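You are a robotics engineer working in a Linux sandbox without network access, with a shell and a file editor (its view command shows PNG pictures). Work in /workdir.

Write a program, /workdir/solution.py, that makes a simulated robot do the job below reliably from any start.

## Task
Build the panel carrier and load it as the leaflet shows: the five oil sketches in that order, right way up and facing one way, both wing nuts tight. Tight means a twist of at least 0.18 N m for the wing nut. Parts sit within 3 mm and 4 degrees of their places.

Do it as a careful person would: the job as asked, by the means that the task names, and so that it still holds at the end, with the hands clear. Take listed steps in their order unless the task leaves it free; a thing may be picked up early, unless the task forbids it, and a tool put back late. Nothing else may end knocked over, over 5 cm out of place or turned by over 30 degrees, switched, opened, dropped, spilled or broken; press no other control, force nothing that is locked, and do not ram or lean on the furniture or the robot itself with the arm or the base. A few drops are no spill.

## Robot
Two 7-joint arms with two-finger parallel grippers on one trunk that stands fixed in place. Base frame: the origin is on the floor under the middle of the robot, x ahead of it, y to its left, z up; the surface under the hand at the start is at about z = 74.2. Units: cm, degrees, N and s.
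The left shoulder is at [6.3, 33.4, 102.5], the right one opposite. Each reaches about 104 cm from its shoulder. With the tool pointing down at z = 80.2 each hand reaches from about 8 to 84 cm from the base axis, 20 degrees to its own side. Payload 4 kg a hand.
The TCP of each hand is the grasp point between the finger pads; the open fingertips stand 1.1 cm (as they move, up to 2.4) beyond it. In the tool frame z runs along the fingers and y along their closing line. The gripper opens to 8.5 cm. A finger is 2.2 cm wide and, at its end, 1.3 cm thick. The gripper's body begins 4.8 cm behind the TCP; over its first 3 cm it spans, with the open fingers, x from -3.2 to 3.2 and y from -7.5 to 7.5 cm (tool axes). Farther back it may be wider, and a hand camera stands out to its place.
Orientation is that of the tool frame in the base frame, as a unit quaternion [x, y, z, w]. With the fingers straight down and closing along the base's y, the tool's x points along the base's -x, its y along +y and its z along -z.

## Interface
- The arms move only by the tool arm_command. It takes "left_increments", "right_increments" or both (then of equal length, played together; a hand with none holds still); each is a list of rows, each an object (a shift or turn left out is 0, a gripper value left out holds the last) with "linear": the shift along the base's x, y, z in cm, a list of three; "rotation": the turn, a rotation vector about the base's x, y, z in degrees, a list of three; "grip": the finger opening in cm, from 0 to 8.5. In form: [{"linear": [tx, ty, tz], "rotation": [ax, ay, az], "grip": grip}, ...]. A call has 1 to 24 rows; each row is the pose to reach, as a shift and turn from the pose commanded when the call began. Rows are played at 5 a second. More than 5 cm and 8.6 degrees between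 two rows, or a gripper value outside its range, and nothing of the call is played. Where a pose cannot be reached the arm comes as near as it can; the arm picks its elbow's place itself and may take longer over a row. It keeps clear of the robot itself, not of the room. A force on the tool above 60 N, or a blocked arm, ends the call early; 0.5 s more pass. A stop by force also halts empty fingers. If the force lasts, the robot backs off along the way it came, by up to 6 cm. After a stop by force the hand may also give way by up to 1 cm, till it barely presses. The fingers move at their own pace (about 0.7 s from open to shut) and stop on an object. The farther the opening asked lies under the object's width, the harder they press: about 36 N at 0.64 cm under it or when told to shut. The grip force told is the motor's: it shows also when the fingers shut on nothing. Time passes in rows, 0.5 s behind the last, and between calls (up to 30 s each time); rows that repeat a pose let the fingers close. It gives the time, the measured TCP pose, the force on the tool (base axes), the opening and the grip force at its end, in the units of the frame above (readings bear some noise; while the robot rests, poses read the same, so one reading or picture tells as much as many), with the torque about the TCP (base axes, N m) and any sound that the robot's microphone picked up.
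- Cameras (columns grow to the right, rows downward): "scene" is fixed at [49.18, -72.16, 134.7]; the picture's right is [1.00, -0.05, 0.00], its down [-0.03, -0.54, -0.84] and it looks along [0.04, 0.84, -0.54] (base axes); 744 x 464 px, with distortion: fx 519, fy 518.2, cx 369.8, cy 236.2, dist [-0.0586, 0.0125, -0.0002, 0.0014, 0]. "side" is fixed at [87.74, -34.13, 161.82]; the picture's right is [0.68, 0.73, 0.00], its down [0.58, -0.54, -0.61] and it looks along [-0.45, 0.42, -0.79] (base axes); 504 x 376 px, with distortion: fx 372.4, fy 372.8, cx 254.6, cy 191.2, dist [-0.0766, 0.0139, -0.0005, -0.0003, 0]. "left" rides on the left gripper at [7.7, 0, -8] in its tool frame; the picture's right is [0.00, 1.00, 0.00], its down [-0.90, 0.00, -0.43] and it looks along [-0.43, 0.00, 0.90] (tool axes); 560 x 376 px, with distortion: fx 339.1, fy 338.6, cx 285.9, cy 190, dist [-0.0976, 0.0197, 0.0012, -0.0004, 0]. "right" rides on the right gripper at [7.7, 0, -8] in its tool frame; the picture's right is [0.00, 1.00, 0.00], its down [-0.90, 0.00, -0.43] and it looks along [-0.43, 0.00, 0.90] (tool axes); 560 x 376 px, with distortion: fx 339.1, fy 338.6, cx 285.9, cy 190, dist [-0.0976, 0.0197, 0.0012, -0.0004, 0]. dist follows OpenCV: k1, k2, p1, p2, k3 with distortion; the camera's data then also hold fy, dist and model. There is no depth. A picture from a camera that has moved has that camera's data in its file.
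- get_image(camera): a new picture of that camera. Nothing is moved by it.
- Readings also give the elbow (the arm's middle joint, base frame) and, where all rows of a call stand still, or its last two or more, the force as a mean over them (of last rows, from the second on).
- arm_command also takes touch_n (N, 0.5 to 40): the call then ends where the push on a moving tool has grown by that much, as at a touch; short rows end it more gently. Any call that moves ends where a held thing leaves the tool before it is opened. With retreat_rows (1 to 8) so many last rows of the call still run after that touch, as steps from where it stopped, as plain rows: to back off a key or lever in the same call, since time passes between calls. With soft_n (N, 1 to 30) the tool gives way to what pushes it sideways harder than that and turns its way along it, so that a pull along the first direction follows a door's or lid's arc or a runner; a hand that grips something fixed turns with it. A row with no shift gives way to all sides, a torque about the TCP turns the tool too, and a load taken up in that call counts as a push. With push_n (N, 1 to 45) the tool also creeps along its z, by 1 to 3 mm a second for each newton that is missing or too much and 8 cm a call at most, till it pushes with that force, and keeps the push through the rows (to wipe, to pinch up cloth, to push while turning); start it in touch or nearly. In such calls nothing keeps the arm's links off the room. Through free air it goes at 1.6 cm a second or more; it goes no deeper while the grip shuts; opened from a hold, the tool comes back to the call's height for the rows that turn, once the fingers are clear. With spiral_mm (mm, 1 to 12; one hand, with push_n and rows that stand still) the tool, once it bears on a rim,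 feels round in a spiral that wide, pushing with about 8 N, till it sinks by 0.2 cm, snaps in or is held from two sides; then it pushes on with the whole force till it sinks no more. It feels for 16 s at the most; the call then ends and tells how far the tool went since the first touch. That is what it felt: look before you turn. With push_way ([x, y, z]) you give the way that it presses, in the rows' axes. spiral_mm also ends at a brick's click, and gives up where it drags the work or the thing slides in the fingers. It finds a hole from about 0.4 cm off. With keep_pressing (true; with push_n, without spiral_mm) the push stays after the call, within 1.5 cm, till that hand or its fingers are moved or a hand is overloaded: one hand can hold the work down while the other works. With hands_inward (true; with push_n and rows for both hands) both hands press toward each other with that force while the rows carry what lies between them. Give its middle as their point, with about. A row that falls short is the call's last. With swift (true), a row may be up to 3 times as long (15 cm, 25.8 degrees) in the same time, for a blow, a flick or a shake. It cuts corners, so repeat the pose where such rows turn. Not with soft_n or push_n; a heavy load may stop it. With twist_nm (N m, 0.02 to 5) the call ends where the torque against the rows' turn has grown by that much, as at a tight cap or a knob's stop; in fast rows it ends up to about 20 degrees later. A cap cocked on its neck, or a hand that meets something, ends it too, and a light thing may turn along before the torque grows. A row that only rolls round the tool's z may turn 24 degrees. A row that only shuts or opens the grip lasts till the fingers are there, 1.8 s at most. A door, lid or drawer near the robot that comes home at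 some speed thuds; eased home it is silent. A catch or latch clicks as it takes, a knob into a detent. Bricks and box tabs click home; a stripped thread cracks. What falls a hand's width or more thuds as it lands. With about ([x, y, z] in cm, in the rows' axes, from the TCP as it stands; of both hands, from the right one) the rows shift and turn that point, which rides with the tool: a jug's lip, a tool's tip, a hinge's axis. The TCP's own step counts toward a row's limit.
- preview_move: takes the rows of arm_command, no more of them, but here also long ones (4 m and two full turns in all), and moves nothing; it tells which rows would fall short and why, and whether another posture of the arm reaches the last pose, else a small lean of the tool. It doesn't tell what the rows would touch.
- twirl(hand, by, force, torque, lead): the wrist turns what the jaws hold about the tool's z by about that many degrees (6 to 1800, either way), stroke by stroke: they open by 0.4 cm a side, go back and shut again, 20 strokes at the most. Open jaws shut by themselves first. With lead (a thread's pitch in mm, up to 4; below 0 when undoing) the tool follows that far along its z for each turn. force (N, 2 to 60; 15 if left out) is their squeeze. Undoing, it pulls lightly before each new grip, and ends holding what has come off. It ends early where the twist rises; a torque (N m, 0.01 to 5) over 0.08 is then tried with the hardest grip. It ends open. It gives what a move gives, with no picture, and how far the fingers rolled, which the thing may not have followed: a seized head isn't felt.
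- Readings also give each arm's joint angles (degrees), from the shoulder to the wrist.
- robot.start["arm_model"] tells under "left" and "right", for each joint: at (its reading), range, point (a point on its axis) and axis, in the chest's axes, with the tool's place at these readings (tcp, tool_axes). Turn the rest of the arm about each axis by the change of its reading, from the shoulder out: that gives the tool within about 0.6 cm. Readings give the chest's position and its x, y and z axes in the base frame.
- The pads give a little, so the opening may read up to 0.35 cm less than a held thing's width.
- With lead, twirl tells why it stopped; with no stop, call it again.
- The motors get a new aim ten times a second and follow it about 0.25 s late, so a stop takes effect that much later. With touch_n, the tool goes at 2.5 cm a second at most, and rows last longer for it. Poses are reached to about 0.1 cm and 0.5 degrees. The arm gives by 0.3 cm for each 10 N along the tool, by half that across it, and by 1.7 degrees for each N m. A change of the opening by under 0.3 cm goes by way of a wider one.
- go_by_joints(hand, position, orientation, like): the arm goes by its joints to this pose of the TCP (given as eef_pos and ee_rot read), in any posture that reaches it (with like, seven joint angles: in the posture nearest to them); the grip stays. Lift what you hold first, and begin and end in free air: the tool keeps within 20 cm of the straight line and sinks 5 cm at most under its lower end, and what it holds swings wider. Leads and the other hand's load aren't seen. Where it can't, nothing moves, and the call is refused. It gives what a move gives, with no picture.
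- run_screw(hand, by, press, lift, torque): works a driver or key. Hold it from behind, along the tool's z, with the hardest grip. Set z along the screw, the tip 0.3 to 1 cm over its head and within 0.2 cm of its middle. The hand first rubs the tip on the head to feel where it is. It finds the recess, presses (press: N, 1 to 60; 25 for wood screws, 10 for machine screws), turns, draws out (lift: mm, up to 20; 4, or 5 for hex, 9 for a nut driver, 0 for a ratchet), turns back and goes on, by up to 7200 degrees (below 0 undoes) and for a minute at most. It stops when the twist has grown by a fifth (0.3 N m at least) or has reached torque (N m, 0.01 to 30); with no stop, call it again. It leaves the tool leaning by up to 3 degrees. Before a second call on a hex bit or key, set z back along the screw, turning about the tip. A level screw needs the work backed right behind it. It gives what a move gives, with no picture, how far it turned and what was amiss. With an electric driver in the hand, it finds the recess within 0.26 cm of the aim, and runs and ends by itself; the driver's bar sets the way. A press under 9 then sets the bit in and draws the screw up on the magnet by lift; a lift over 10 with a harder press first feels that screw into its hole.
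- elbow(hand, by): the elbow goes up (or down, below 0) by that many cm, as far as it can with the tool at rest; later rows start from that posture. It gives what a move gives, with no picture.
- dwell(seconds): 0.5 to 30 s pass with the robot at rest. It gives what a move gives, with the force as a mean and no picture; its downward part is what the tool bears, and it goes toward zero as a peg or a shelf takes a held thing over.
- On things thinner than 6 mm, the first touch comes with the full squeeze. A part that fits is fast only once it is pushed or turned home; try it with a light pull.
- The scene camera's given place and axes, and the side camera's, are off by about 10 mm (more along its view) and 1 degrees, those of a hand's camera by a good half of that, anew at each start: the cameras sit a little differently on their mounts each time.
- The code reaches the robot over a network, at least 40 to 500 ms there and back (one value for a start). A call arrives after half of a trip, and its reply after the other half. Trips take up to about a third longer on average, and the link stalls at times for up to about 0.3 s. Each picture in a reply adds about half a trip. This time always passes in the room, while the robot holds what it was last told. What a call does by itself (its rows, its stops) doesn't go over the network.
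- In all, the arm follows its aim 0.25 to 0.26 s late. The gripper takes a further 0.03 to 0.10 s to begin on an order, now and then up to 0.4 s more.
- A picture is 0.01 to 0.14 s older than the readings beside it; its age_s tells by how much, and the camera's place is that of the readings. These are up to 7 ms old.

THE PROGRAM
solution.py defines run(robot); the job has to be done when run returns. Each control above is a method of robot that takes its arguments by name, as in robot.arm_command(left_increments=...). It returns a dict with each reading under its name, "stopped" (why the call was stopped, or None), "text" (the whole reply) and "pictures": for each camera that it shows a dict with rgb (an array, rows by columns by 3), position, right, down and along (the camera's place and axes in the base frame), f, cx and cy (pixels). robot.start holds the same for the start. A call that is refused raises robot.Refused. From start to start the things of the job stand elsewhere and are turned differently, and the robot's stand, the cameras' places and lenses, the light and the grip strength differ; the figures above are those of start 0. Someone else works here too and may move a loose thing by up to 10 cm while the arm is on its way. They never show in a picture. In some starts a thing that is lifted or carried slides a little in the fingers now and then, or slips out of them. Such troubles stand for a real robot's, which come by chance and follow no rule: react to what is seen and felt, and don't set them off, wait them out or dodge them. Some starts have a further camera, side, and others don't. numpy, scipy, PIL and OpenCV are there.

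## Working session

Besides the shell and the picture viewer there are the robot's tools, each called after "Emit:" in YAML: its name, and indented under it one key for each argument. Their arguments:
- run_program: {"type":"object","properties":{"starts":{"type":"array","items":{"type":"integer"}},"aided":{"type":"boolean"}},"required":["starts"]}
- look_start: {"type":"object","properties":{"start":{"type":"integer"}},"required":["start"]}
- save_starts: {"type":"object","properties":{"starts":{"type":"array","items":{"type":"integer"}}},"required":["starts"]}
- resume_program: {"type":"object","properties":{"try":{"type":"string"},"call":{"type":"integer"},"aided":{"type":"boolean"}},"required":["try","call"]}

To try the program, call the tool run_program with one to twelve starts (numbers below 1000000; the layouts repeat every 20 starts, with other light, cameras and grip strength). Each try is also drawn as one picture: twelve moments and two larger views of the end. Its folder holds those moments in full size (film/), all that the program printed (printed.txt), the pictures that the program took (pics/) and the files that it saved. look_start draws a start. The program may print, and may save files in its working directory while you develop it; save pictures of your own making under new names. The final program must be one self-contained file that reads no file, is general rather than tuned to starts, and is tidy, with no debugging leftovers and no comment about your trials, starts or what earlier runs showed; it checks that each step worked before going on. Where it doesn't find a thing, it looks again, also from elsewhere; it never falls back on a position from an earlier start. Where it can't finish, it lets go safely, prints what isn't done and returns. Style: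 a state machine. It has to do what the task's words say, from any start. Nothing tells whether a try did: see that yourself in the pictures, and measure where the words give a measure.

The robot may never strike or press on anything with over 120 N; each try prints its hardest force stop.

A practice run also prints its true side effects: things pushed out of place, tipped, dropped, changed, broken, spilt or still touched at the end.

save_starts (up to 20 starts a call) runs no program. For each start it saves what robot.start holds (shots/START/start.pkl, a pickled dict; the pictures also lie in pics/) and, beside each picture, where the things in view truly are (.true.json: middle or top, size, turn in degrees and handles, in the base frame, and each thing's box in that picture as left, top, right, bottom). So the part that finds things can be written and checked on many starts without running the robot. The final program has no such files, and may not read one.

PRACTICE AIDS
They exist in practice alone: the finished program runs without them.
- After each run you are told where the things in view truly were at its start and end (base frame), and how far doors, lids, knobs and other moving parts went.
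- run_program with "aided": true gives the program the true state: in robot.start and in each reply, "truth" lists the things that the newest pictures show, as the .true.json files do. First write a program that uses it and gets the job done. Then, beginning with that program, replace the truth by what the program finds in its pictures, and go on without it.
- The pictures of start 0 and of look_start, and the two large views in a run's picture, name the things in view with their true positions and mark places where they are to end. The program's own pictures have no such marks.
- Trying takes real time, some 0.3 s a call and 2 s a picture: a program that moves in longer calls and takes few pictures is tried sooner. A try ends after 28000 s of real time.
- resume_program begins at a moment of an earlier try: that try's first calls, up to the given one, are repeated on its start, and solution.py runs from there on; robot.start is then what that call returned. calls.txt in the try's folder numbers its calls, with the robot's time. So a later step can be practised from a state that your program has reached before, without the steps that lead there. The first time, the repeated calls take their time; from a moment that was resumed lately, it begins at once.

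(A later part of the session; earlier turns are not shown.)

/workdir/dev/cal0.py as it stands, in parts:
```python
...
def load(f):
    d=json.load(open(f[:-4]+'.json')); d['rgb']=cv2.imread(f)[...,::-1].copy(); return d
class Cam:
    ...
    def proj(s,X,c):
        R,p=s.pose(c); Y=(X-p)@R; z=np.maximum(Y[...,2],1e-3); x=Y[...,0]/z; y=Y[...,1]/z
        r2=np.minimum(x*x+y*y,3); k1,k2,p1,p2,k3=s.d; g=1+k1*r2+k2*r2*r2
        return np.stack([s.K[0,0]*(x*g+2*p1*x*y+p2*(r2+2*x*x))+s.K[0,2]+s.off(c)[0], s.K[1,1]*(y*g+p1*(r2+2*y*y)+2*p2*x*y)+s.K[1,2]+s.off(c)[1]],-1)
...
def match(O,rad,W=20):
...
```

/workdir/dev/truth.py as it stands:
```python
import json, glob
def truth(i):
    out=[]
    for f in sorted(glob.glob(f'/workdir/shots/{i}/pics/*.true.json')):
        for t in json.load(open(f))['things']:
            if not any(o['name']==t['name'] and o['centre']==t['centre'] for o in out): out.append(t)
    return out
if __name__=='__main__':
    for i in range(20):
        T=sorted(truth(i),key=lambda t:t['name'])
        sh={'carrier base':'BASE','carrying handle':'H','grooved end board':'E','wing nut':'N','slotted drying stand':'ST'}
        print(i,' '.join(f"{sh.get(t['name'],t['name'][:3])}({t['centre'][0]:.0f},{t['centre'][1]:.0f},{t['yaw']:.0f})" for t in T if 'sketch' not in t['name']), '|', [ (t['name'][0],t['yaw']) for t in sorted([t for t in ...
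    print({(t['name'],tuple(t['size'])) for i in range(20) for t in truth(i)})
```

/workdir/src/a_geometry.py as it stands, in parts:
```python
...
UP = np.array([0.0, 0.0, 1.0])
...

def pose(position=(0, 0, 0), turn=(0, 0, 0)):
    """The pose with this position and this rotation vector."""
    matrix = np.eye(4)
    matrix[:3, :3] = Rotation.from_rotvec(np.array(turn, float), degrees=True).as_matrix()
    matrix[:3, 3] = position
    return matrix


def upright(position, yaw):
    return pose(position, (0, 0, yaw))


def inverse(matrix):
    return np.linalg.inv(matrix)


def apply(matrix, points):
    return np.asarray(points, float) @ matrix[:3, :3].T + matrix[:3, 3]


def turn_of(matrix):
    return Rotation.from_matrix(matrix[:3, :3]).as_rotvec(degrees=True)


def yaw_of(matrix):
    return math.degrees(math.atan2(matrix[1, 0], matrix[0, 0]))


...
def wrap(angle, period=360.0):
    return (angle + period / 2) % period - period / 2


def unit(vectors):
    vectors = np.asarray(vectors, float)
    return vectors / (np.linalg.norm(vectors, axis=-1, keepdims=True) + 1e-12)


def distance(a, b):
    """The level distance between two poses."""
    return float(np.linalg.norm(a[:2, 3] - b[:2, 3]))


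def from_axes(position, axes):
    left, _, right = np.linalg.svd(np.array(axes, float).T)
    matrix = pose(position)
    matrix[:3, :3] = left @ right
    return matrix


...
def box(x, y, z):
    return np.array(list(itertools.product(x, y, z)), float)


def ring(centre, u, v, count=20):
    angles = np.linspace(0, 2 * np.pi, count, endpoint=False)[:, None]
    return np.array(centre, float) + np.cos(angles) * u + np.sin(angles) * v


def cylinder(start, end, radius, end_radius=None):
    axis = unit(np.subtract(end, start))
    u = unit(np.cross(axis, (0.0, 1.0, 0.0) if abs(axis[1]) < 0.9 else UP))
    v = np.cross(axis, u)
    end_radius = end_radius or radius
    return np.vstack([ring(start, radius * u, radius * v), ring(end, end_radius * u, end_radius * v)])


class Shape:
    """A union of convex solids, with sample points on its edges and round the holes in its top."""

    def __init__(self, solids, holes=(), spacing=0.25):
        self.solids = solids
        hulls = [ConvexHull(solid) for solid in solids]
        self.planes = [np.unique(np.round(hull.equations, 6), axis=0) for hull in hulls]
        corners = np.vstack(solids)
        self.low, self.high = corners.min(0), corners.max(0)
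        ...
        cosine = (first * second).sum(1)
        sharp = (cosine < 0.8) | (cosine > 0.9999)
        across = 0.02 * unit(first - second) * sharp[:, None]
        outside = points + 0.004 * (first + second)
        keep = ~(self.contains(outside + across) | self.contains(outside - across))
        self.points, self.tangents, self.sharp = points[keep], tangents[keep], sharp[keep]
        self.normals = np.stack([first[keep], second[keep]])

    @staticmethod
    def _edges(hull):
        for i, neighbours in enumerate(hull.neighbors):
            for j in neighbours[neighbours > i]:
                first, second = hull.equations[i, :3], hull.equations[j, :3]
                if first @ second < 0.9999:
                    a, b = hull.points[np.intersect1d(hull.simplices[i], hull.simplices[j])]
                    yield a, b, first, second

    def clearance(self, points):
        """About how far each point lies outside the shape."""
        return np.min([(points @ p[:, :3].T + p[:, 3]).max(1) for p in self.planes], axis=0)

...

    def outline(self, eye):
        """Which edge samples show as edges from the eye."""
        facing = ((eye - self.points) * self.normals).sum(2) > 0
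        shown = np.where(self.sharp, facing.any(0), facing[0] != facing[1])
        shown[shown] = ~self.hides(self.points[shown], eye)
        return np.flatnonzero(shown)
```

View /workdir/view/nut.png

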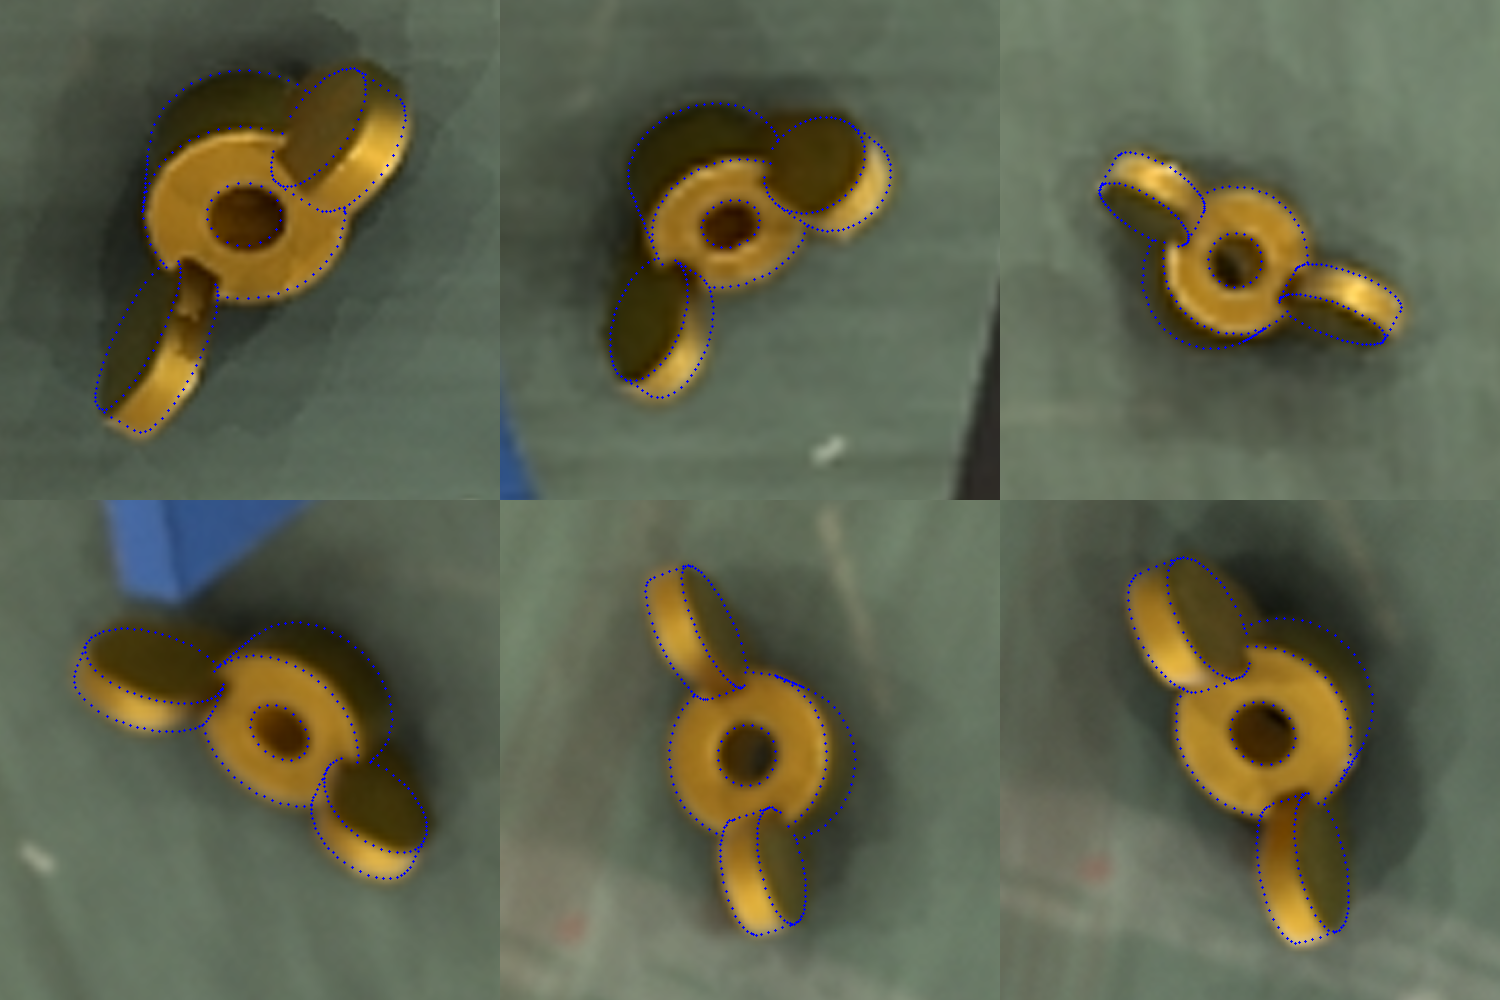

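View /workdir/view/base.png

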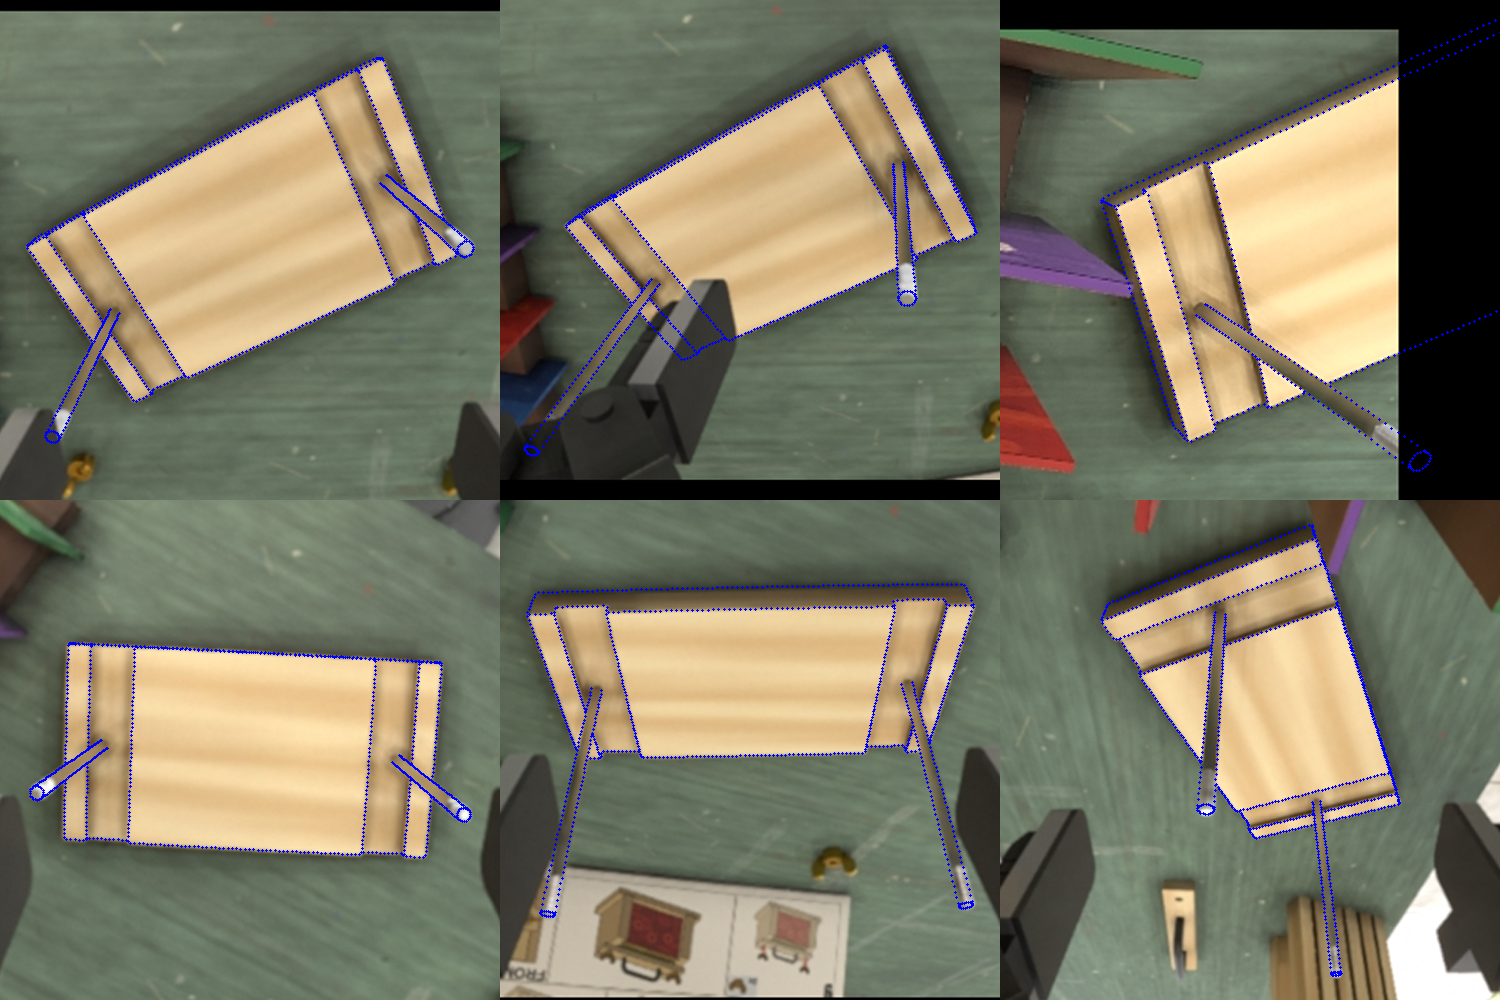

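```bash
cd /workdir; cat > dev/col.py <<'E'
from dims import *
from truth import truth
import pickle
rows={}
tiles=[];leaf=[]
for i in range(20):
    S=pickle.load(open(f'/workdir/shots/{i}/start.pkl','rb')); T=truth(i); c=np.zeros(6)
    for cn in ('left','right'):
        cam=cal0.Cam(S['pictures'][cn]); im=cam.rgb
        hsv=cv2.cvtColor(im,cv2.COLOR_RGB2HSV); m=(hsv[...,0]>35)&(hsv[...,0]<95)&(hsv[...,1]>20)&(hsv[...,1]<115)&(hsv[...,2]>60)
        tab=np.median(im[m],0); o=[f'{i:2d} {cn[0]} tab {tab.astype(int)}']
        for t in T:
            P=upright(np.r_[t['centre'][:2],t['foot_top_z'][0]],t['yaw'])
            if 'base' in t['name']: X=np.array([[x,y,1.7] for x in range(-5,6) for y in range(-4,5)])
            elif 'sketch' in t['name']: X=np.array([[x,0,z] for x in range(-5,6) for z in (7,8,9)])
            else: continue
            uv=cam.proj(apply(P,X),c); ok=(uv[:,0]>0)&(uv[:,0]<559)&(uv[:,1]>0)&(uv[:,1]<260)
            if ok.sum()>15 and (('base' in t['name']) or abs(apply(inverse(P),cam.p0)[1])>6): o.append(f"{t['name'][:3]}{'' if 'base' in t['name'] else '+-'[int(apply(inverse(P),cam.p0)[1]<0)]} {np.median(im[uv[ok,1].astype(int),uv[ok,0].astype(int)],0).astype(int)}")
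        print(' '.join(o))
    # best view of sketches' painted side and of the leaflet
    st=[t for t in T if 'stand' in t['name']][0]; row=[]
    for col in ('purple','blue','green','yellow','red'):
        t=[t for t in T if col in t['name']][0]; P=upright(np.r_[t['centre'][:2],74.8],t['yaw'])
        best=max((cal0.Cam(p) for p in S['pictures'].values()),key=lambda k:(lambda e:-e[1]/np.linalg.norm(e)**2*k.K[0,0]*(0<k.proj(P[:3,3]+[0,0,7],c)[0]<k.rgb.shape[1])*(0<k.proj(P[:3,3]+[0,0,7],c)[1]<k.rgb.shape[0]))(apply(inverse(P),k.p0)))
        u,v=np.meshgrid(np.linspace(-8,8,80),np.linspace(11,-1,60)); row.append(cv2.remap(best.rgb,best.proj(apply(P,np.stack([u,0*u,v],-1)),c).astype(np.float32),None,cv2.INTER_LINEAR))
    tiles.append(np.hstack(row))
cv2.imwrite('/workdir/view/a.png',np.vstack([np.hstack(tiles[k:k+4]) for k in range(0,20,4)])[...,::-1])
E
cd dev; python3 col.py
```

```text
 0 l tab [128 147 123] car [255 248 194]
 0 r tab [139 159 135] car [246 240 194] blu- [ 48  79 126] red- [144  54  41]
 1 l tab [113 128 107] car [255 223 165]
 1 r tab [112 128 106] car [255 234 175] blu- [ 56  87 142] yel- [192 158  54] red- [180  74  65]
 2 l tab [ 99 113  96] car [222 190 143]
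 2 r tab [105 129 112] car [232 223 181] blu- [ 44  71 116] yel- [151 126  37]
 3 l tab [ 97 120 105] car [240 228 180]
 3 r tab [108 131 110] car [249 241 194] pur+ [91 62 40] yel- [138 109  35]
 4 l tab [100 108  88] car [244 202 147]
 4 r tab [112 122 104] car [246 210 162] blu- [ 43  65 108] yel- [169 127  32] red- [143  47  44]
 5 l tab [105 123 107] car [255 232 177]
 5 r tab [ 93 112  97] car [208 194 153] pur- [71 47 95] blu- [ 39  66 103] gre- [ 63 110  73] red- [117  32  28]
 6 l tab [113 136 118]
 6 r tab [119 140 122] blu- [ 63  85 127] yel- [155 124  36]
 7 l tab [ 87 106  92] car [214 195 148]
 7 r tab [100 119 100] yel- [126  99  28]
 8 l tab [119 141 122] car [252 236 186]
 8 r tab [123 135 109] car [255 247 192] pur- [92 59 99] blu- [42 64 95] yel- [170 125  33] red- [124  36  28]
 9 l tab [106 130 121] car [251 230 188]
 9 r tab [117 138 125] car [255 244 202] blu- [ 45  73 126] red- [137  47  41]
10 l tab [ 91 108  94] car [210 185 140]
10 r tab [120 126 115] car [255 238 161] blu- [ 67  83 116] yel- [206 143  39]
11 l tab [ 86 102  88] car [175 170 135]
11 r tab [131 164 146] car [241 255 244] pur- [ 76  53 113] red- [139  47  39]
12 l tab [100 115  97]
12 r tab [109 127 108] blu- [48 67 99] yel- [164 127  37]
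13 l tab [ 89 103  87] car [208 181 136]
13 r tab [ 97 113  92] car [230 200 147] blu- [ 52  83 130] yel- [186 146  38] red- [148  53  47]
14 l tab [128 148 128]
14 r tab [109 131 113] yel- [194 167  67]
15 l tab [120 139 115] car [255 247 187]
15 r tab [119 136 116] car [233 230 197] pur- [ 83  55 112] gre- [ 55 106  66] red- [150  39  33]
16 l tab [119 136 113] car [255 235 176]
16 r tab [153 167 136] car [255 255 217] blu- [ 59  89 137] yel- [218 167  46] red- [157  57  48]
17 l tab [ 97 112  96] car [217 187 141]
17 r tab [ 93 117 105] car [203 194 155] gre- [ 56 115  73]
18 l tab [109 123 102] car [243 212 155]
18 r tab [124 135 110] car [255 244 193] blu- [ 49  79 117] red- [135  43  34]
19 l tab [109 127 110] car [231 212 171]
19 r tab [135 155 139] car [255 250 214] blu- [ 70 108 167] yel- [218 172  54] red- [184  62  58]
```

View /workdir/view/a.png

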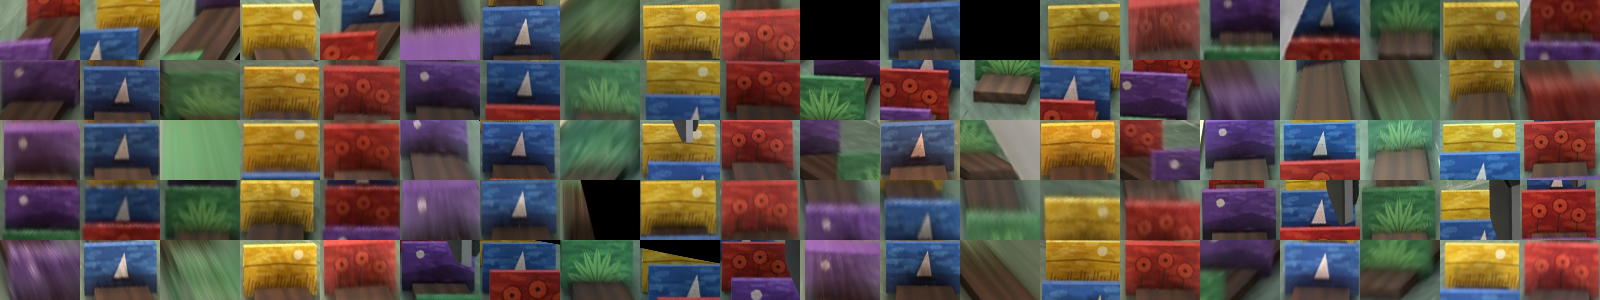

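```bash
cd /workdir; python3 - <<'E'
import re
s=open('src/a_geometry.py').read()
old=s[s.index('class Shape:'):s.index('    @staticmethod\n    def _edges')]
new='''class Solids:
    """A union of convex solids, each given by its corners."""

    def __init__(self, solids):
        self.solids = solids
        self.hulls = [ConvexHull(solid) for solid in solids]
        self.planes = [np.unique(np.round(hull.equations, 6), axis=0) for hull in self.hulls]
        self.corners = np.vstack(solids)
        self.low, self.high = self.corners.min(0), self.corners.max(0)

    def clearance(self, points):
        """About how far each point lies outside."""
        return np.min([(points @ p[:, :3].T + p[:, 3]).max(1) for p in self.planes], axis=0)

    def hides(self, points, eye, grow=-0.01):
        """Which points lie behind the solids, seen from the eye."""
        hidden = np.zeros(len(points), bool)
        for planes in self.planes:
            at_point = points @ planes[:, :3].T + planes[:, 3] - grow
            slope = planes[:, :3] @ eye + planes[:, 3] - grow - at_point
            slope[np.abs(slope) < 1e-9] = 1e-9
            crossing = -at_point / slope
            enter = np.where(slope < 0, crossing, 0).max(1)
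            leave = np.where(slope > 0, crossing, 1).min(1)
            hidden |= np.maximum(enter, 0) < np.minimum(leave, 1)
        return hidden


class Shape(Solids):
    """Solids with sample points on their edges and round the holes in their top."""

    def __init__(self, solids, holes=(), spacing=0.25):
        super().__init__(solids)
        self.holes = holes
        edges = [edge for hull in self.hulls for edge in self._edges(hull)]
        for centre, radius in holes:
            rim = ring(centre, (radius, 0, 0), (0, radius, 0))
            edges += [(a, b, UP, UP) for a, b in zip(rim, np.roll(rim, 1, 0))]
        samples = []
        for a, b, first, second in edges:
            count = max(1, round(np.linalg.norm(b - a) / spacing))
            samples += [(a + (b - a) * (k + 0.5) / count, unit(b - a), first, second) for k in range(count)]
        points, tangents, first, second = np.array(samples).transpose(1, 0, 2)
        cosine = (first * second).sum(1)
        sharp = (cosine < 0.8) | (cosine > 0.9999)
        outside = points + 0.004 * (first + second)
        across = 0.02 * unit(first - second) * sharp[:, None]
        keep = np.minimum(self.clearance(outside + across), self.clearance(outside - across)) > 0
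        self.points, self.tangents, self.sharp = points[keep], tangents[keep], sharp[keep]
        self.normals = np.stack([first[keep], second[keep]])

'''
s=s.replace(old,new)
old=s[s.index('    def clearance(self, points):\n        """About how far each point lies outside the shape'):s.index('    def outline')]
s=s.replace(old,'')
open('src/a_geometry.py','w').write(s)
E
cat > src/b_parts.py <<'E'


# ---------------------------------------------------------------- the parts
# Each part's frame has its origin in the middle of its foot, x along its length and z up.

HOUSING_Z, DECK_Z = 1.2, 1.7
ROD_X, ROD_TOP = 8.62, 14.05
BOARD_TOP, BORE_Y, GROOVE_PITCH, GROOVE_FLOOR = 10.86, -0.4, 2.0, 0.6
SKETCH_TOP, SLOT_Z = 10.0, 0.6
BAR_TOP, GRIP_Z = 1.1, 4.33
HUB_TOP, NUT_TOP = 1.0, 2.26
LEAFLET_WIDTH, LEAFLET_DEPTH, LEAFLET_HEIGHT = 42.0, 18.6, 26.5


def base_shape():
    width = (-5.8, 5.8)
    solids = [box((-10.8, 10.8), width, (0, HOUSING_Z))]
    solids += [box(x, width, (HOUSING_Z, DECK_Z)) for x in ((-10.8, -9.48), (-6.95, 6.95), (9.48, 10.8))]
    solids += [cylinder((x, 0, HOUSING_Z), (x, 0, ROD_TOP), 0.29) for x in (-ROD_X, ROD_X)]
    return Shape(solids)


def board_shape():
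    """The grooves are on the +y side."""
    walls = [-5.6] + [k * GROOVE_PITCH + side * 0.28 for k in range(-2, 3) for side in (-1, 1)] + [5.6]
    solids = [box((-5.6, 5.6), (-1.2, GROOVE_FLOOR), (0, BOARD_TOP))]
    solids += [box(rib, (GROOVE_FLOOR, 1.2), (0, BOARD_TOP)) for rib in zip(walls[::2], walls[1::2])]
    return Shape(solids, [((0, BORE_Y, BOARD_TOP), 0.355)], spacing=0.2)


def handle_shape():
    solids = [box((-10.4, 10.4), (-1.5, 1.5), (0, BAR_TOP)), cylinder((-3.6, 0, GRIP_Z), (3.6, 0, GRIP_Z), 0.45)]
    solids += [cylinder((x, 0, BAR_TOP), (x, 0, GRIP_Z - 0.8), 0.45) for x in (-4.5, 4.5)]
    return Shape(solids, [((x, 0, BAR_TOP), 0.365) for x in (-ROD_X, ROD_X)], spacing=0.2)


def nut_shape():
    wings = [cylinder((x, -0.2, 1.58), (x, 0.2, 1.58), 0.66) for x in (-1.2, 1.2)]
    return Shape([cylinder((0, 0, 0), (0, 0, HUB_TOP), 0.85)] + wings, [((0, 0, HUB_TOP), 0.31)], spacing=0.1)


def leaflet_shape():
    """The origin is the middle of the lower edge; the sheet leans back toward +y."""
    side = [(0, 0), (LEAFLET_DEPTH, LEAFLET_HEIGHT), (LEAFLET_DEPTH, 0)]
    return Shape([np.array([(x, y, z) for x in (-LEAFLET_WIDTH / 2, LEAFLET_WIDTH / 2) for y, z in side])],
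                 spacing=0.5)


BASE, BOARD, HANDLE, NUT, LEAFLET = base_shape(), board_shape(), handle_shape(), nut_shape(), leaflet_shape()
SKETCH = Shape([box((-7.5, 7.5), (-0.2, 0.2), (0, SKETCH_TOP))])
STAND = Shape([box((-5.5, 5.5), (-13.5, 13.5), (0, 2.4))])


class Thing:
    """A part on the table, and where it was last seen."""

    def __init__(self, name, shape, place=None):
        self.name, self.shape, self.pose = name, shape, place


# ---------------------------------------------------------------- the gripper, in its tool frame

WRIST_BACK = 30.95


def fingertip(opening):
    """How far the fingertips stand beyond the TCP."""
    return 2.38 - 1.28 * (max(opening - 0.6, 0.0) / 7.9) ** 2


def fingers(opening):
    tip, half = fingertip(opening), opening / 2
    solids = []
    for side in (-1, 1):
        solids.append(box((-1.1, 1.1), (side * half, side * (half + 1.35)), (tip - 3.8, tip)))
        solids.append(box((-1.5, 1.5), (side * half, side * (half + 1.9)), (tip - 6, tip - 2.6)))
        solids.append(box((-1.9, 1.9), (0, side * min(7.5, half + 5.8)), (-8, tip - 5.0)))
    return solids


def hand_solids(opening):
    body = [box((-3.5, 3.5), (-6.5, 6.5), (-9, -4.8)), box((-6.5, 5), (-5, 5), (-30, -9)),
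            box((4.5, 11.5), (-2.5, 2.5), (-13, -6.3)), box((4, 9), (-5, 5), (-22, -15))]
    return fingers(opening) + body
E
cat > src/c_vision.py <<'E'


# ---------------------------------------------------------------- pictures

TABLE_COLOUR = np.array([108.0, 126.0, 108.0])
HUES = {'red': 3, 'yellow': 44, 'green': 128, 'blue': 214, 'purple': 272}


def told_pose(picture):
    return from_axes(picture['position'], [picture['right'], picture['down'], picture['along']])


class Eye:
    """A hand camera: its mount as told, the error of that mount, and its colour balance."""

    def __init__(self, mount):
        self.mount, self.error, self.gain = mount, np.zeros(6), np.ones(3)


class View:
    """One picture of a hand camera."""

    def __init__(self, picture, eye, opening):
        self.eye = eye
        self.rgb = np.asarray(picture['rgb'])[..., :3].astype(np.uint8)
        self.size = np.array(self.rgb.shape[1::-1])
        self.focus = np.array([picture['f'], picture.get('fy', picture['f'])], float)
        self.centre = np.array([picture['cx'], picture['cy']], float)
        self.distortion = np.array(picture.get('dist', np.zeros(5)), float)
        self.told = told_pose(picture)
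        self.tool = self.told @ inverse(eye.mount)
        self.fingers = Solids(fingers(opening))

    def camera(self, error=None):
        error = self.eye.error if error is None else error
        return self.told @ pose(error[:3], error[3:6])

    def project(self, points):
        camera = self.camera()
        local = (points - camera[:3, 3]) @ camera[:3, :3]
        x, y = np.moveaxis(local[..., :2] / np.maximum(local[..., 2:], 1e-3), -1, 0)
        k1, k2, p1, p2, k3 = self.distortion
        r2 = np.minimum(x * x + y * y, 2.0)
        radial = 1 + r2 * (k1 + r2 * (k2 + r2 * k3))
        bent = [x * radial + 2 * p1 * x * y + p2 * (r2 + 2 * x * x), y * radial + p1 * (r2 + 2 * y * y) + 2 * p2 * x * y]
        return np.stack(bent, -1) * self.focus + self.centre

    def inside(self, pixels, margin=0):
        return ((pixels >= margin) & (pixels <= self.size - 1 - margin)).all(-1)

    def unblocked(self, points, others=()):
        """Which points lie in the picture, with neither the fingers nor another thing in front."""
        eye = self.camera()[:3, 3]
        free = self.inside(self.project(points), 4)
        for solids, place, grow in [(self.fingers, self.tool, 0.12)] + [(t.shape, t.pose, 0.06) for t in others]:
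            back = inverse(place)
            free[free] = ~solids.hides(apply(back, points[free]), apply(back, eye), grow)
        return free

    def finger_mask(self):
        mask = np.zeros(self.rgb.shape[:2], np.uint8)
        for solid in self.fingers.solids:
            pixels = np.clip(self.project(apply(self.tool, solid)), -3000, 3000)
            cv2.fillConvexPoly(mask, cv2.convexHull(pixels.astype(np.int32)), 1)
        return cv2.dilate(mask, np.ones((9, 9), np.uint8)) > 0

    def table_mask(self):
        hue, saturation, value = cv2.split(cv2.cvtColor(cv2.GaussianBlur(self.rgb, (0, 0), 1.5), cv2.COLOR_RGB2HSV))
        green = ((hue > 33) & (hue < 97) & (saturation > 15) & (saturation < 110) & (value > 40) & (value < 205))
        green = cv2.morphologyEx((green & ~self.finger_mask()).astype(np.uint8), cv2.MORPH_OPEN, np.ones((5, 5)))
        green = cv2.morphologyEx(green, cv2.MORPH_CLOSE, np.ones((9, 9)))
        return cv2.erode(green, np.ones((9, 9)), borderValue=0)

    def balanced(self, blur=0.6):
        return cv2.GaussianBlur(self.rgb.astype(np.float32), (0, 0), blur) * self.eye.gain.astype(np.float32)

    def cue(self, name):
        """A picture that is bright where a thing of that stuff or colour shows."""
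        rgb = self.balanced()
        if name == 'wood':
            return np.clip((rgb[..., 0] - 110) / 100, 0, 1)
        if name == 'paper':
            return np.clip((rgb.min(2) - 115) / 40, 0, 1)
        return paint(rgb, name)


def paint(rgb, colour):
    """How much each pixel looks like that paint, from 0 to 1."""
    hue, saturation, value = cv2.split(cv2.cvtColor(rgb.astype(np.float32) / 255, cv2.COLOR_RGB2HSV))
    width, least = {'red': (10, 0.3), 'yellow': (12, 0.45), 'green': (35, 0.22)}.get(colour, (24, 0.2))
    likeness = np.clip(1.5 - np.abs(wrap(hue - HUES[colour])) / width, 0, 1)
    return likeness * np.clip((saturation - least) / 0.15, 0, 1) * np.clip((value - 0.1) / 0.1, 0, 1)


def sample(image, pixels, method=cv2.INTER_LINEAR):
    return cv2.remap(image, pixels.astype(np.float32), None, method)


class Plan:
    """A level grid over the table, onto which pictures are laid."""

    def __init__(self, low, high, step):
        self.low, self.step = np.array(low, float), step
        self.xy = np.stack(np.meshgrid(*(np.arange(a, b, step) for a, b in zip(low, high)), indexing='ij'), -1)

    def point(self, index):
        return self.low + self.step * np.asarray(index)

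    def pixels(self, view, z):
        return view.project(np.dstack([self.xy, np.full(self.xy.shape[:2], z)]))


# ---------------------------------------------------------------- calibrating a hand camera on the table's grain

def table_grain(view, plan, z):
    pixels = plan.pixels(view, z)
    mask = sample(view.table_mask(), pixels, cv2.INTER_NEAREST).astype(np.float32)
    grey = sample(np.log(view.rgb.astype(np.float32).mean(2) + 10), pixels, cv2.INTER_CUBIC) * mask
    fine, coarse = (cv2.GaussianBlur(grey, (0, 0), s) / (cv2.GaussianBlur(mask, (0, 0), s) + 1e-6) for s in (1, 4))
    return (fine - coarse) * mask, mask


def match_grain(first, second, reach, half=16, cell=32):
    """Pairs of grid indices where two laid-out pictures show the same patch of table."""
    shared = cv2.erode(first[1] * second[1], np.ones((2 * half + 1,) * 2), borderValue=0)
    detail = cv2.cornerMinEigenVal(first[0], half) * shared
    border = half + reach
    spots = []
    for row, column in itertools.product(*(range(border, n - border - cell, cell) for n in detail.shape)):
        _, best, _, (u, v) = cv2.minMaxLoc(detail[row:row + cell, column:column + cell])
        if best > 0:
            spots.append((best, row + v, column + u))
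    pairs = []
    for _, row, column in sorted(spots, reverse=True)[:40]:
        score = cv2.matchTemplate(second[0][row - border:row + border + 1, column - border:column + border + 1],
                                  first[0][row - half:row + half + 1, column - half:column + half + 1],
                                  cv2.TM_CCOEFF_NORMED)
        _, best, _, (u, v) = cv2.minMaxLoc(score)
        if best < 0.65 or min(u, v) == 0 or max(u, v) == 2 * reach:
            continue
        near = score[v - 1:v + 2, u - 1:u + 2].astype(float)
        slope = np.array([near[2, 1] - near[0, 1], near[1, 2] - near[1, 0]]) / 2
        mixed = (near[2, 2] + near[0, 0] - near[0, 2] - near[2, 0]) / 4
        bend = np.array([[near[2, 1] + near[0, 1] - 2 * best, mixed], [mixed, near[1, 2] + near[1, 0] - 2 * best]])
        if np.linalg.det(bend) > 1e-6:
            shift = np.array([v, u]) - reach - np.linalg.solve(bend, slope)
            pairs.append(((row, column), (row + shift[0], column + shift[1])))
    return pairs


def calibrate(eye, views, table_z):
    """Sets the eye's mount error so that all views agree on the table.

    Returns the table's height and the median disagreement, or None where too little table shows.
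    """
    table = np.vstack([view.rgb[view.table_mask() > 0] for view in views])
    if len(table) < 20000:
        return None
    eye.gain = TABLE_COLOUR / np.median(table, 0)
    plan = Plan((18, -60), (85, 60), 0.125)
    prior = np.array([1, 1, 1, 1, 1, 1, 2.0])
    start = np.r_[np.zeros(6), table_z]
    for reach in (22, 4):
        grains = [table_grain(view, plan, table_z) for view in views]
        matches = [(i, j, *plan.point(pair)) for i, j in itertools.combinations(range(len(views)), 2)
                   for pair in match_grain(grains[i], grains[j], reach)]
        if len(matches) < 100:
            return None
        which = np.array([match[:2] for match in matches])
        points = np.dstack([np.array([match[2:] for match in matches]), np.full(which.shape, table_z)])
        cameras = np.array([view.camera() for view in views])[which]
        rays = np.einsum('mkji,mkj->mki', cameras[..., :3, :3], points - cameras[..., :3, 3])

        def disagreement(values):
            moved = np.array([view.camera(values) for view in views])[which]
            ways = np.einsum('mkij,mkj->mki', moved[..., :3, :3], rays)
            hits = moved[..., :2, 3] + ways[..., :2] * ((values[6] - moved[..., 2, 3]) / ways[..., 2])[..., None]
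            return np.r_[(hits[:, 0] - hits[:, 1]).ravel(), 0.02 * (values - start) / prior]

        values = np.r_[eye.error, table_z]
        for scale in (0.3, 0.04):
            values = least_squares(disagreement, values, loss='cauchy', f_scale=scale).x
        eye.error, table_z = values[:6], float(values[6])
    return table_z, float(np.median(np.abs(disagreement(values))))


# ---------------------------------------------------------------- finding things from above

def footprint(shape, level, margin):
    """The template of a shape's plan at a level: a function giving (inside, counts) for points of its frame."""
    def template(xy):
        points = np.c_[xy, np.full(len(xy), level)]
        inside = shape.clearance(points) < 0
        for centre, radius in shape.holes:
            inside &= np.linalg.norm(xy - centre[:2], axis=1) > radius
        return inside, (np.abs(xy) < shape.high[:2] + margin).all(1)
    return template


def lower_edge(xy):
    """The template of the leaflet: paper behind its lower edge, and none before or beside it."""
    half = LEAFLET_WIDTH / 2
    x, y = np.abs(xy[:, 0]), xy[:, 1]
    return (y > 0) & (x < half), (y > -2.5) & (y < 1.5) & (x < half + 3)


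def candidates(views, cue, z, template, radius, period=360, count=6, region=((15, -68), (92, 62)), step=0.2):
    """Upright poses at height z where the template best fits the cue, as (score, pose), best first."""
    plan = Plan(*region, step)
    total, weight = 0, 1e-6
    for view in views:
        pixels = plan.pixels(view, z)
        seen = sample((~view.finger_mask()).astype(np.float32), pixels)
        total, weight = total + seen * sample(view.cue(cue), pixels), weight + seen
    image = (total / weight).astype(np.float32)
    half = int(radius / step)
    size = [fft.next_fast_len(n + half, real=True) for n in image.shape]
    spectrum, squares = fft.rfft2(image, size), fft.rfft2(image * image, size)
    offsets = np.stack(np.meshgrid(*[np.arange(-half, half + 1) * step] * 2, indexing='ij'), -1)

    def correlate(source, kernel):
        full = fft.irfft2(source * kernel, size)
        return full[half:half + image.shape[0], half:half + image.shape[1]]

    best, best_yaw = np.zeros(image.shape), np.zeros(image.shape)
    for yaw in np.linspace(0, period, int(math.radians(period) * radius / (2 * step)) + 1, endpoint=False):
        local = offsets.reshape(-1, 2) @ upright((0, 0, 0), yaw)[:2, :2]
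        inside, counts = (a.reshape(offsets.shape[:2])[::-1, ::-1].astype(np.float32) for a in template(local))
        area = counts.sum()
        wanted = (inside - (inside * counts).sum() / area) * counts
        window = fft.rfft2(counts / area, size)
        variance = np.maximum(correlate(squares, window) - correlate(spectrum, window) ** 2, 0)
        score = correlate(spectrum, fft.rfft2(wanted, size)) / np.sqrt((wanted ** 2).sum() * area * (variance + 0.01))
        best_yaw[score > best] = yaw
        best = np.maximum(best, score)
    found = []
    for _ in range(count):
        index = np.unravel_index(best.argmax(), best.shape)
        found.append((float(best[index]), upright((*plan.point(index), z), best_yaw[index])))
        best[np.linalg.norm(plan.xy - plan.point(index), axis=2) < max(1.5, radius / 4)] = 0
    return found


# ---------------------------------------------------------------- fitting a shape's edges to pictures

def edge_samples(parts, place, view, others):
    """The visible edge samples of some parts (things posed relative to place): points and tangents."""
    eye = apply(inverse(place), view.camera()[:3, 3])
    placed = [Thing(part.name, part.shape, place @ part.pose) for part in parts]
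    points, tangents = [], []
    for part, there in zip(parts, placed):
        index = part.shape.outline(apply(inverse(part.pose), eye))
        blockers = [thing for thing in placed if thing is not there] + list(others)
        index = index[view.unblocked(apply(there.pose, part.shape.points[index]), blockers)]
        points.append(apply(part.pose, part.shape.points[index]))
        tangents.append(part.shape.tangents[index] @ part.pose[:3, :3].T)
    return np.vstack(points), np.vstack(tangents)


def edge_directions(view, place, points, tangents):
    pixels = view.project(apply(place, points))
    along = unit(view.project(apply(place, points + 0.01 * tangents)) - pixels)
    return pixels, along, along[:, ::-1] * (-1, 1)


def uncrowded(pixels, along, across):
    """Leaves out samples beside which another edge runs so close that the two would blur into one."""
    keep = np.ones(len(pixels), bool)
    i, j = cKDTree(pixels).query_pairs(4.0, output_type='ndarray').T
    gap = np.abs(((pixels[i] - pixels[j]) * across[i]).sum(1))
    crowded = (gap > 0.8) & (gap < 3.0) & (np.abs((along[i] * along[j]).sum(1)) > 0.9)
    keep[i[crowded]] = keep[j[crowded]] = False
    return keep


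def trace_edges(image, pixels, along, across, reach):
    """For each sample, the offset of the clearest edge within reach, and how clear it is (0 to 1)."""
    steps = np.arange(-reach - 1, reach + 1.01, 0.5)
    line = pixels[:, None] + steps[None, :, None] * across[:, None]
    profile = sum(sample(image, line + k * along[:, None], cv2.INTER_CUBIC) for k in (-1, 0, 1)) / 3
    slope = np.linalg.norm(profile[:, 2:] - profile[:, :-2], axis=2)
    before, here, after = slope[:, :-2], slope[:, 1:-1], slope[:, 2:]
    steps = steps[2:-2]
    merit = np.sqrt(here) * ((here >= before) & (here >= after)) / (1 + (steps / reach) ** 2)
    pick = np.arange(len(pixels)), merit.argmax(1)
    before, here, after = before[pick], here[pick], after[pick]
    offset = steps[pick[1]] + 0.25 * (before - after) / np.minimum(before + after - 2 * here, -1e-6)
    return np.clip(offset, -reach, reach), np.clip((here - 6) / 24, 0, 1) * (merit[pick] > 0)


class Fit:
    """A fitted pose, the share of its visible edges that the pictures bear out, and their number."""

    def __init__(self, place, support, count):
        self.pose, self.support, self.count = place, support, count


def fit_edges(parts, guess, views, freedom, others=(), reaches=(6, 4, 3, 2, 2), pivot=(0, 0, 0)):
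    """Fits the parts' edges to the views. freedom: how far the guess may be off, along and about its axes."""
    def moved(values):
        return guess @ pose(np.add(pivot, values[:3]), values[3:]) @ pose(np.negative(pivot))

    images = [view.balanced() for view in views]
    stiffness = np.diag(1 / np.square(freedom))
    values, support, count = np.zeros(6), 0.0, 0
    for reach in reaches:
        place = moved(values)
        nudged = [moved(values + 0.01 * axis) for axis in np.eye(6)]
        slopes, offsets, clarity = [], [], []
        for view, image in zip(views, images):
            points, tangents = edge_samples(parts, place, view, others)
            if len(points) < 5:
                continue
            pixels, along, across = edge_directions(view, place, points, tangents)
            keep = uncrowded(pixels, along, across)
            if keep.any():
                points, pixels, along, across = points[keep], pixels[keep], along[keep], across[keep]
                offset, clear = trace_edges(image, pixels, along, across, reach)
                slopes.append(np.stack([((view.project(apply(n, points)) - pixels) * across).sum(1) / 0.01
                                        for n in nudged], 1))
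                offsets.append(offset)
                clarity.append(clear)
        if not slopes:
            return Fit(guess, 0.0, 0)
        slopes, offsets, clarity = np.vstack(slopes), np.concatenate(offsets), np.concatenate(clarity)
        change = np.zeros(6)
        for scale in np.geomspace(reach, max(0.5, reach / 4), 8):
            weighted = slopes * (clarity / (1 + ((offsets - slopes @ change) / scale) ** 2))[:, None]
            change = np.linalg.solve(weighted.T @ slopes + stiffness, weighted.T @ offsets - stiffness @ values)
        values = values + change
        support, count = float(np.mean((np.abs(offsets - slopes @ change) < 1) * clarity)), len(offsets)
    return Fit(moved(values), support, count)


def alone(shape):
    return [Thing('', shape, np.eye(4))]
E
cat > src/d_hand.py <<'E'


# ---------------------------------------------------------------- moving a hand

DOWN = pose(turn=(0, 180, 0))
ROWS_PER_CALL = 20
EASY_REACH, FULL_REACH, LEAST_REACH = 69.0, 73.0, 27.0


def pointing_down(position, yaw, pitch=0.0):
    """A tool pose with the fingers down. At yaw 0 the camera is on the -x side; pitch -25 aims it straight down."""
    return upright(position, yaw) @ pose(turn=(0, -pitch, 0)) @ DOWN


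def lean_and_yaw(tool):
    """Splits a tool's orientation into a yaw about the vertical and the lean (a rotation vector) that follows it."""
    axis = np.cross(-UP, tool[:3, 2])
    lean = unit(axis) * math.degrees(math.atan2(np.linalg.norm(axis), -tool[2, 2]))
    return lean, yaw_of(pose(turn=-lean) @ tool @ DOWN)


class Hand:
    """One arm with its gripper and camera."""

    def __init__(self, robot, name):
        self.robot, self.name = robot, name
        self.side = 1 if name == 'left' else -1
        start = robot.start
        model = start['arm_model'][name]
        chest = from_axes(start['chest position'], start['chest axes'])
        self.shoulder = apply(chest, model['point'][1])
        self.roll_sign = -np.sign(np.dot(model['axis'][6], model['tool_axes'][2]))
        self.reading = start
        self.aim = self.tool
        exact = from_axes(self.aim[:3, 3], np.array(model['tool_axes']) @ chest[:3, :3].T)
        self.eye = Eye(inverse(exact) @ told_pose(start['pictures'][name]))

    @property
    def tool(self):
        matrix = pose(self.reading[self.name + '_eef_pos'])
        matrix[:3, :3] = Rotation.from_quat(self.reading[self.name + '_ee_rot']).as_matrix()
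        return matrix

    @property
    def opening(self):
        return self.reading[self.name + '_width']

    @property
    def force(self):
        return np.array(self.reading.get(self.name + '_mean force') or self.reading[self.name + '_ft_force'])

    def stretch(self, tool):
        """The distance from the shoulder to the wrist at a tool pose."""
        return float(np.linalg.norm(apply(tool, (0, 0, -WRIST_BACK)) - self.shoulder))

    def bearing(self, position):
        return math.degrees(math.atan2(position[1] - self.shoulder[1], position[0] - self.shoulder[0]))

    def twist(self, tool):
        """The tool's yaw from the arm's bearing, 0 to 360: the wrist's range ends near both of these."""
        return (lean_and_yaw(tool)[1] - self.bearing(tool[:3, 3])) % 360

    def within_reach(self, tool):
        """The pose, leaned outward as far as the arm needs to reach it easily."""
        axis = unit(np.cross(tool[:3, 3] - self.shoulder, UP))
        for lean in range(0, 61):
            leaned = pose(tool[:3, 3], lean * axis) @ pose(-tool[:3, 3]) @ tool
            if self.stretch(leaned) <= EASY_REACH:
                break
        return leaned

    def path(self, target, step, turn_step):
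        """Poses from the present aim to the target; the wrist turns the way that its range allows."""
        roll = self.reading[self.name + '_joint angles'][6]
        about = 180 + self.roll_sign * roll
        twist = about + wrap(self.twist(self.aim) - about)
        here, there = self.aim[:3, 3], target[:3, 3]
        (lean, yaw), (new_lean, new_yaw) = lean_and_yaw(self.aim), lean_and_yaw(target)
        turn = wrap(new_yaw - yaw)
        if abs(turn) > 12 or distance(self.aim, target) > 5:
            turn = self.twist(target) + self.bearing(there) - twist - self.bearing(here)
        count = max(1, math.ceil(np.linalg.norm(there - here) / step),
                    math.ceil(math.hypot(turn, np.linalg.norm(new_lean - lean)) / turn_step))
        return [pose(here + share * (there - here), lean + share * (new_lean - lean))
                @ pointing_down((0, 0, 0), yaw + share * turn) for share in np.arange(1, count + 1) / count]

    def play(self, poses, grip=None, **options):
        """One call through these poses. Returns why it was stopped, or None."""
        rows = [{'linear': (p[:3, 3] - self.aim[:3, 3]).tolist(), 'rotation': turn_of(p @ inverse(self.aim)).tolist()}
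                for p in poses]
        if grip is not None:
            for row in rows:
                row['grip'] = float(grip)
        self.reading = self.robot.arm_command(**{self.name + '_increments': rows}, **options)
        stopped = self.reading['stopped']
        miss = inverse(poses[-1]) @ self.tool
        if not stopped and (np.linalg.norm(miss[:3, 3]) > 0.8 or np.linalg.norm(turn_of(miss)) > 3):
            stopped = 'fell short'
        self.aim = self.tool if stopped else poses[-1]
        return stopped

    def move(self, target, grip=None, step=3.5, turn_step=8.0, rest=1, **options):
        """Goes straight to a pose. Returns why it was stopped, or None."""
        poses = self.path(target, step, turn_step)
        calls = math.ceil(len(poses) / ROWS_PER_CALL)
        for k in range(calls):
            part = poses[k * len(poses) // calls:(k + 1) * len(poses) // calls]
            stopped = self.play(part + part[-1:] * (rest if k == calls - 1 else 0), grip, **options)
            if stopped:
                return stopped
        return None

    def shift(self, by, **options):
        return self.move(pose(by) @ self.aim, **options)

    def set_grip(self, opening):
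        return self.play([self.aim] * 2, opening)

    def view(self):
        picture = self.robot.get_image(camera=self.name)['pictures'][self.name]
        return View(picture, self.eye, self.opening)

    def viewpoint(self, target, yaw, pitch, span):
        """The tool pose from which the camera has the target a little above the picture's middle, at that distance."""
        camera = pointing_down((0, 0, 0), yaw, pitch) @ self.eye.mount
        return pointing_down(np.asarray(target) - apply(camera, span * unit((0, -0.1, 1))), yaw, pitch)
E
cat > dev/build.sh <<'E'
cd /workdir; cat src/[a-z]_*.py > carrier.py
E
cat > solution.py <<'E'
import sys, pickle
sys.path.insert(0,'/workdir')
from carrier import *
np.set_printoptions(precision=3,suppress=True,linewidth=200)
SURVEY=[((54,14),40,-3,47),((44,30),100,-25,44),((46,14),140,5,32),((50,16),180,-25,45),((44,26),220,0,32),((46,6),260,-25,44),((52,24),320,-10,36)]
def run(robot):
    H={n:Hand(robot,n) for n in ('left','right')}
    out={}
    def park(h):
        p=np.array([32,h.side*55,110.]); return h.move(pointing_down(p,h.bearing(p)+np.clip(h.twist(h.aim),90,270)),rest=0)
    for n,h in H.items(): print(n,h.eye.mount[:3,3],turn_of(h.eye.mount),h.roll_sign,h.twist(h.aim),robot.start[n+'_joint angles'][6])
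    for n in ('right','left'):
        h=H[n]; 
        if n=='right':
            o=H['left']; p=np.array([32,55,110.]); r=o.reading['left_joint angles'][6]*o.roll_sign
            print(o.move(pointing_down(p,o.bearing(p)+(270 if r>0 else 90)),rest=0))
        seq=[((t[0],t[1]*h.side),180+h.side*(tw-180),p,s) for t,tw,p,s in SURVEY]
        seq.sort(key=lambda q:-q[1]*np.sign(h.reading[n+'_joint angles'][6]*h.roll_sign))
        out[n]=[]
        for t,tw,p,s in seq:
            t=np.r_[t,74.2]; T=h.within_reach(h.viewpoint(t,h.bearing(t)+tw,p,s))
            st=h.move(T,rest=2)
            print(n,T[:3,3],round(h.twist(T)),round(h.stretch(T)),st,h.reading[n+'_joint angles'],h.reading['t'])
            out[n].append(h.view())
        if n=='right':
            t=np.array([76,0,85.]); T=h.within_reach(h.viewpoint(t,h.bearing(t)+180,-45,42)); st=h.move(T,rest=2)
            print(n,T[:3,3],round(h.twist(T)),round(h.stretch(T)),st,h.reading[n+'_joint angles'],h.reading['t']); out['leaf']=h.view()
            print(park(h))
    pickle.dump(out,open('survey.pkl','wb'))
E
sh dev/build.sh; python3 -c "import carrier"
```

```text
(no output)
```

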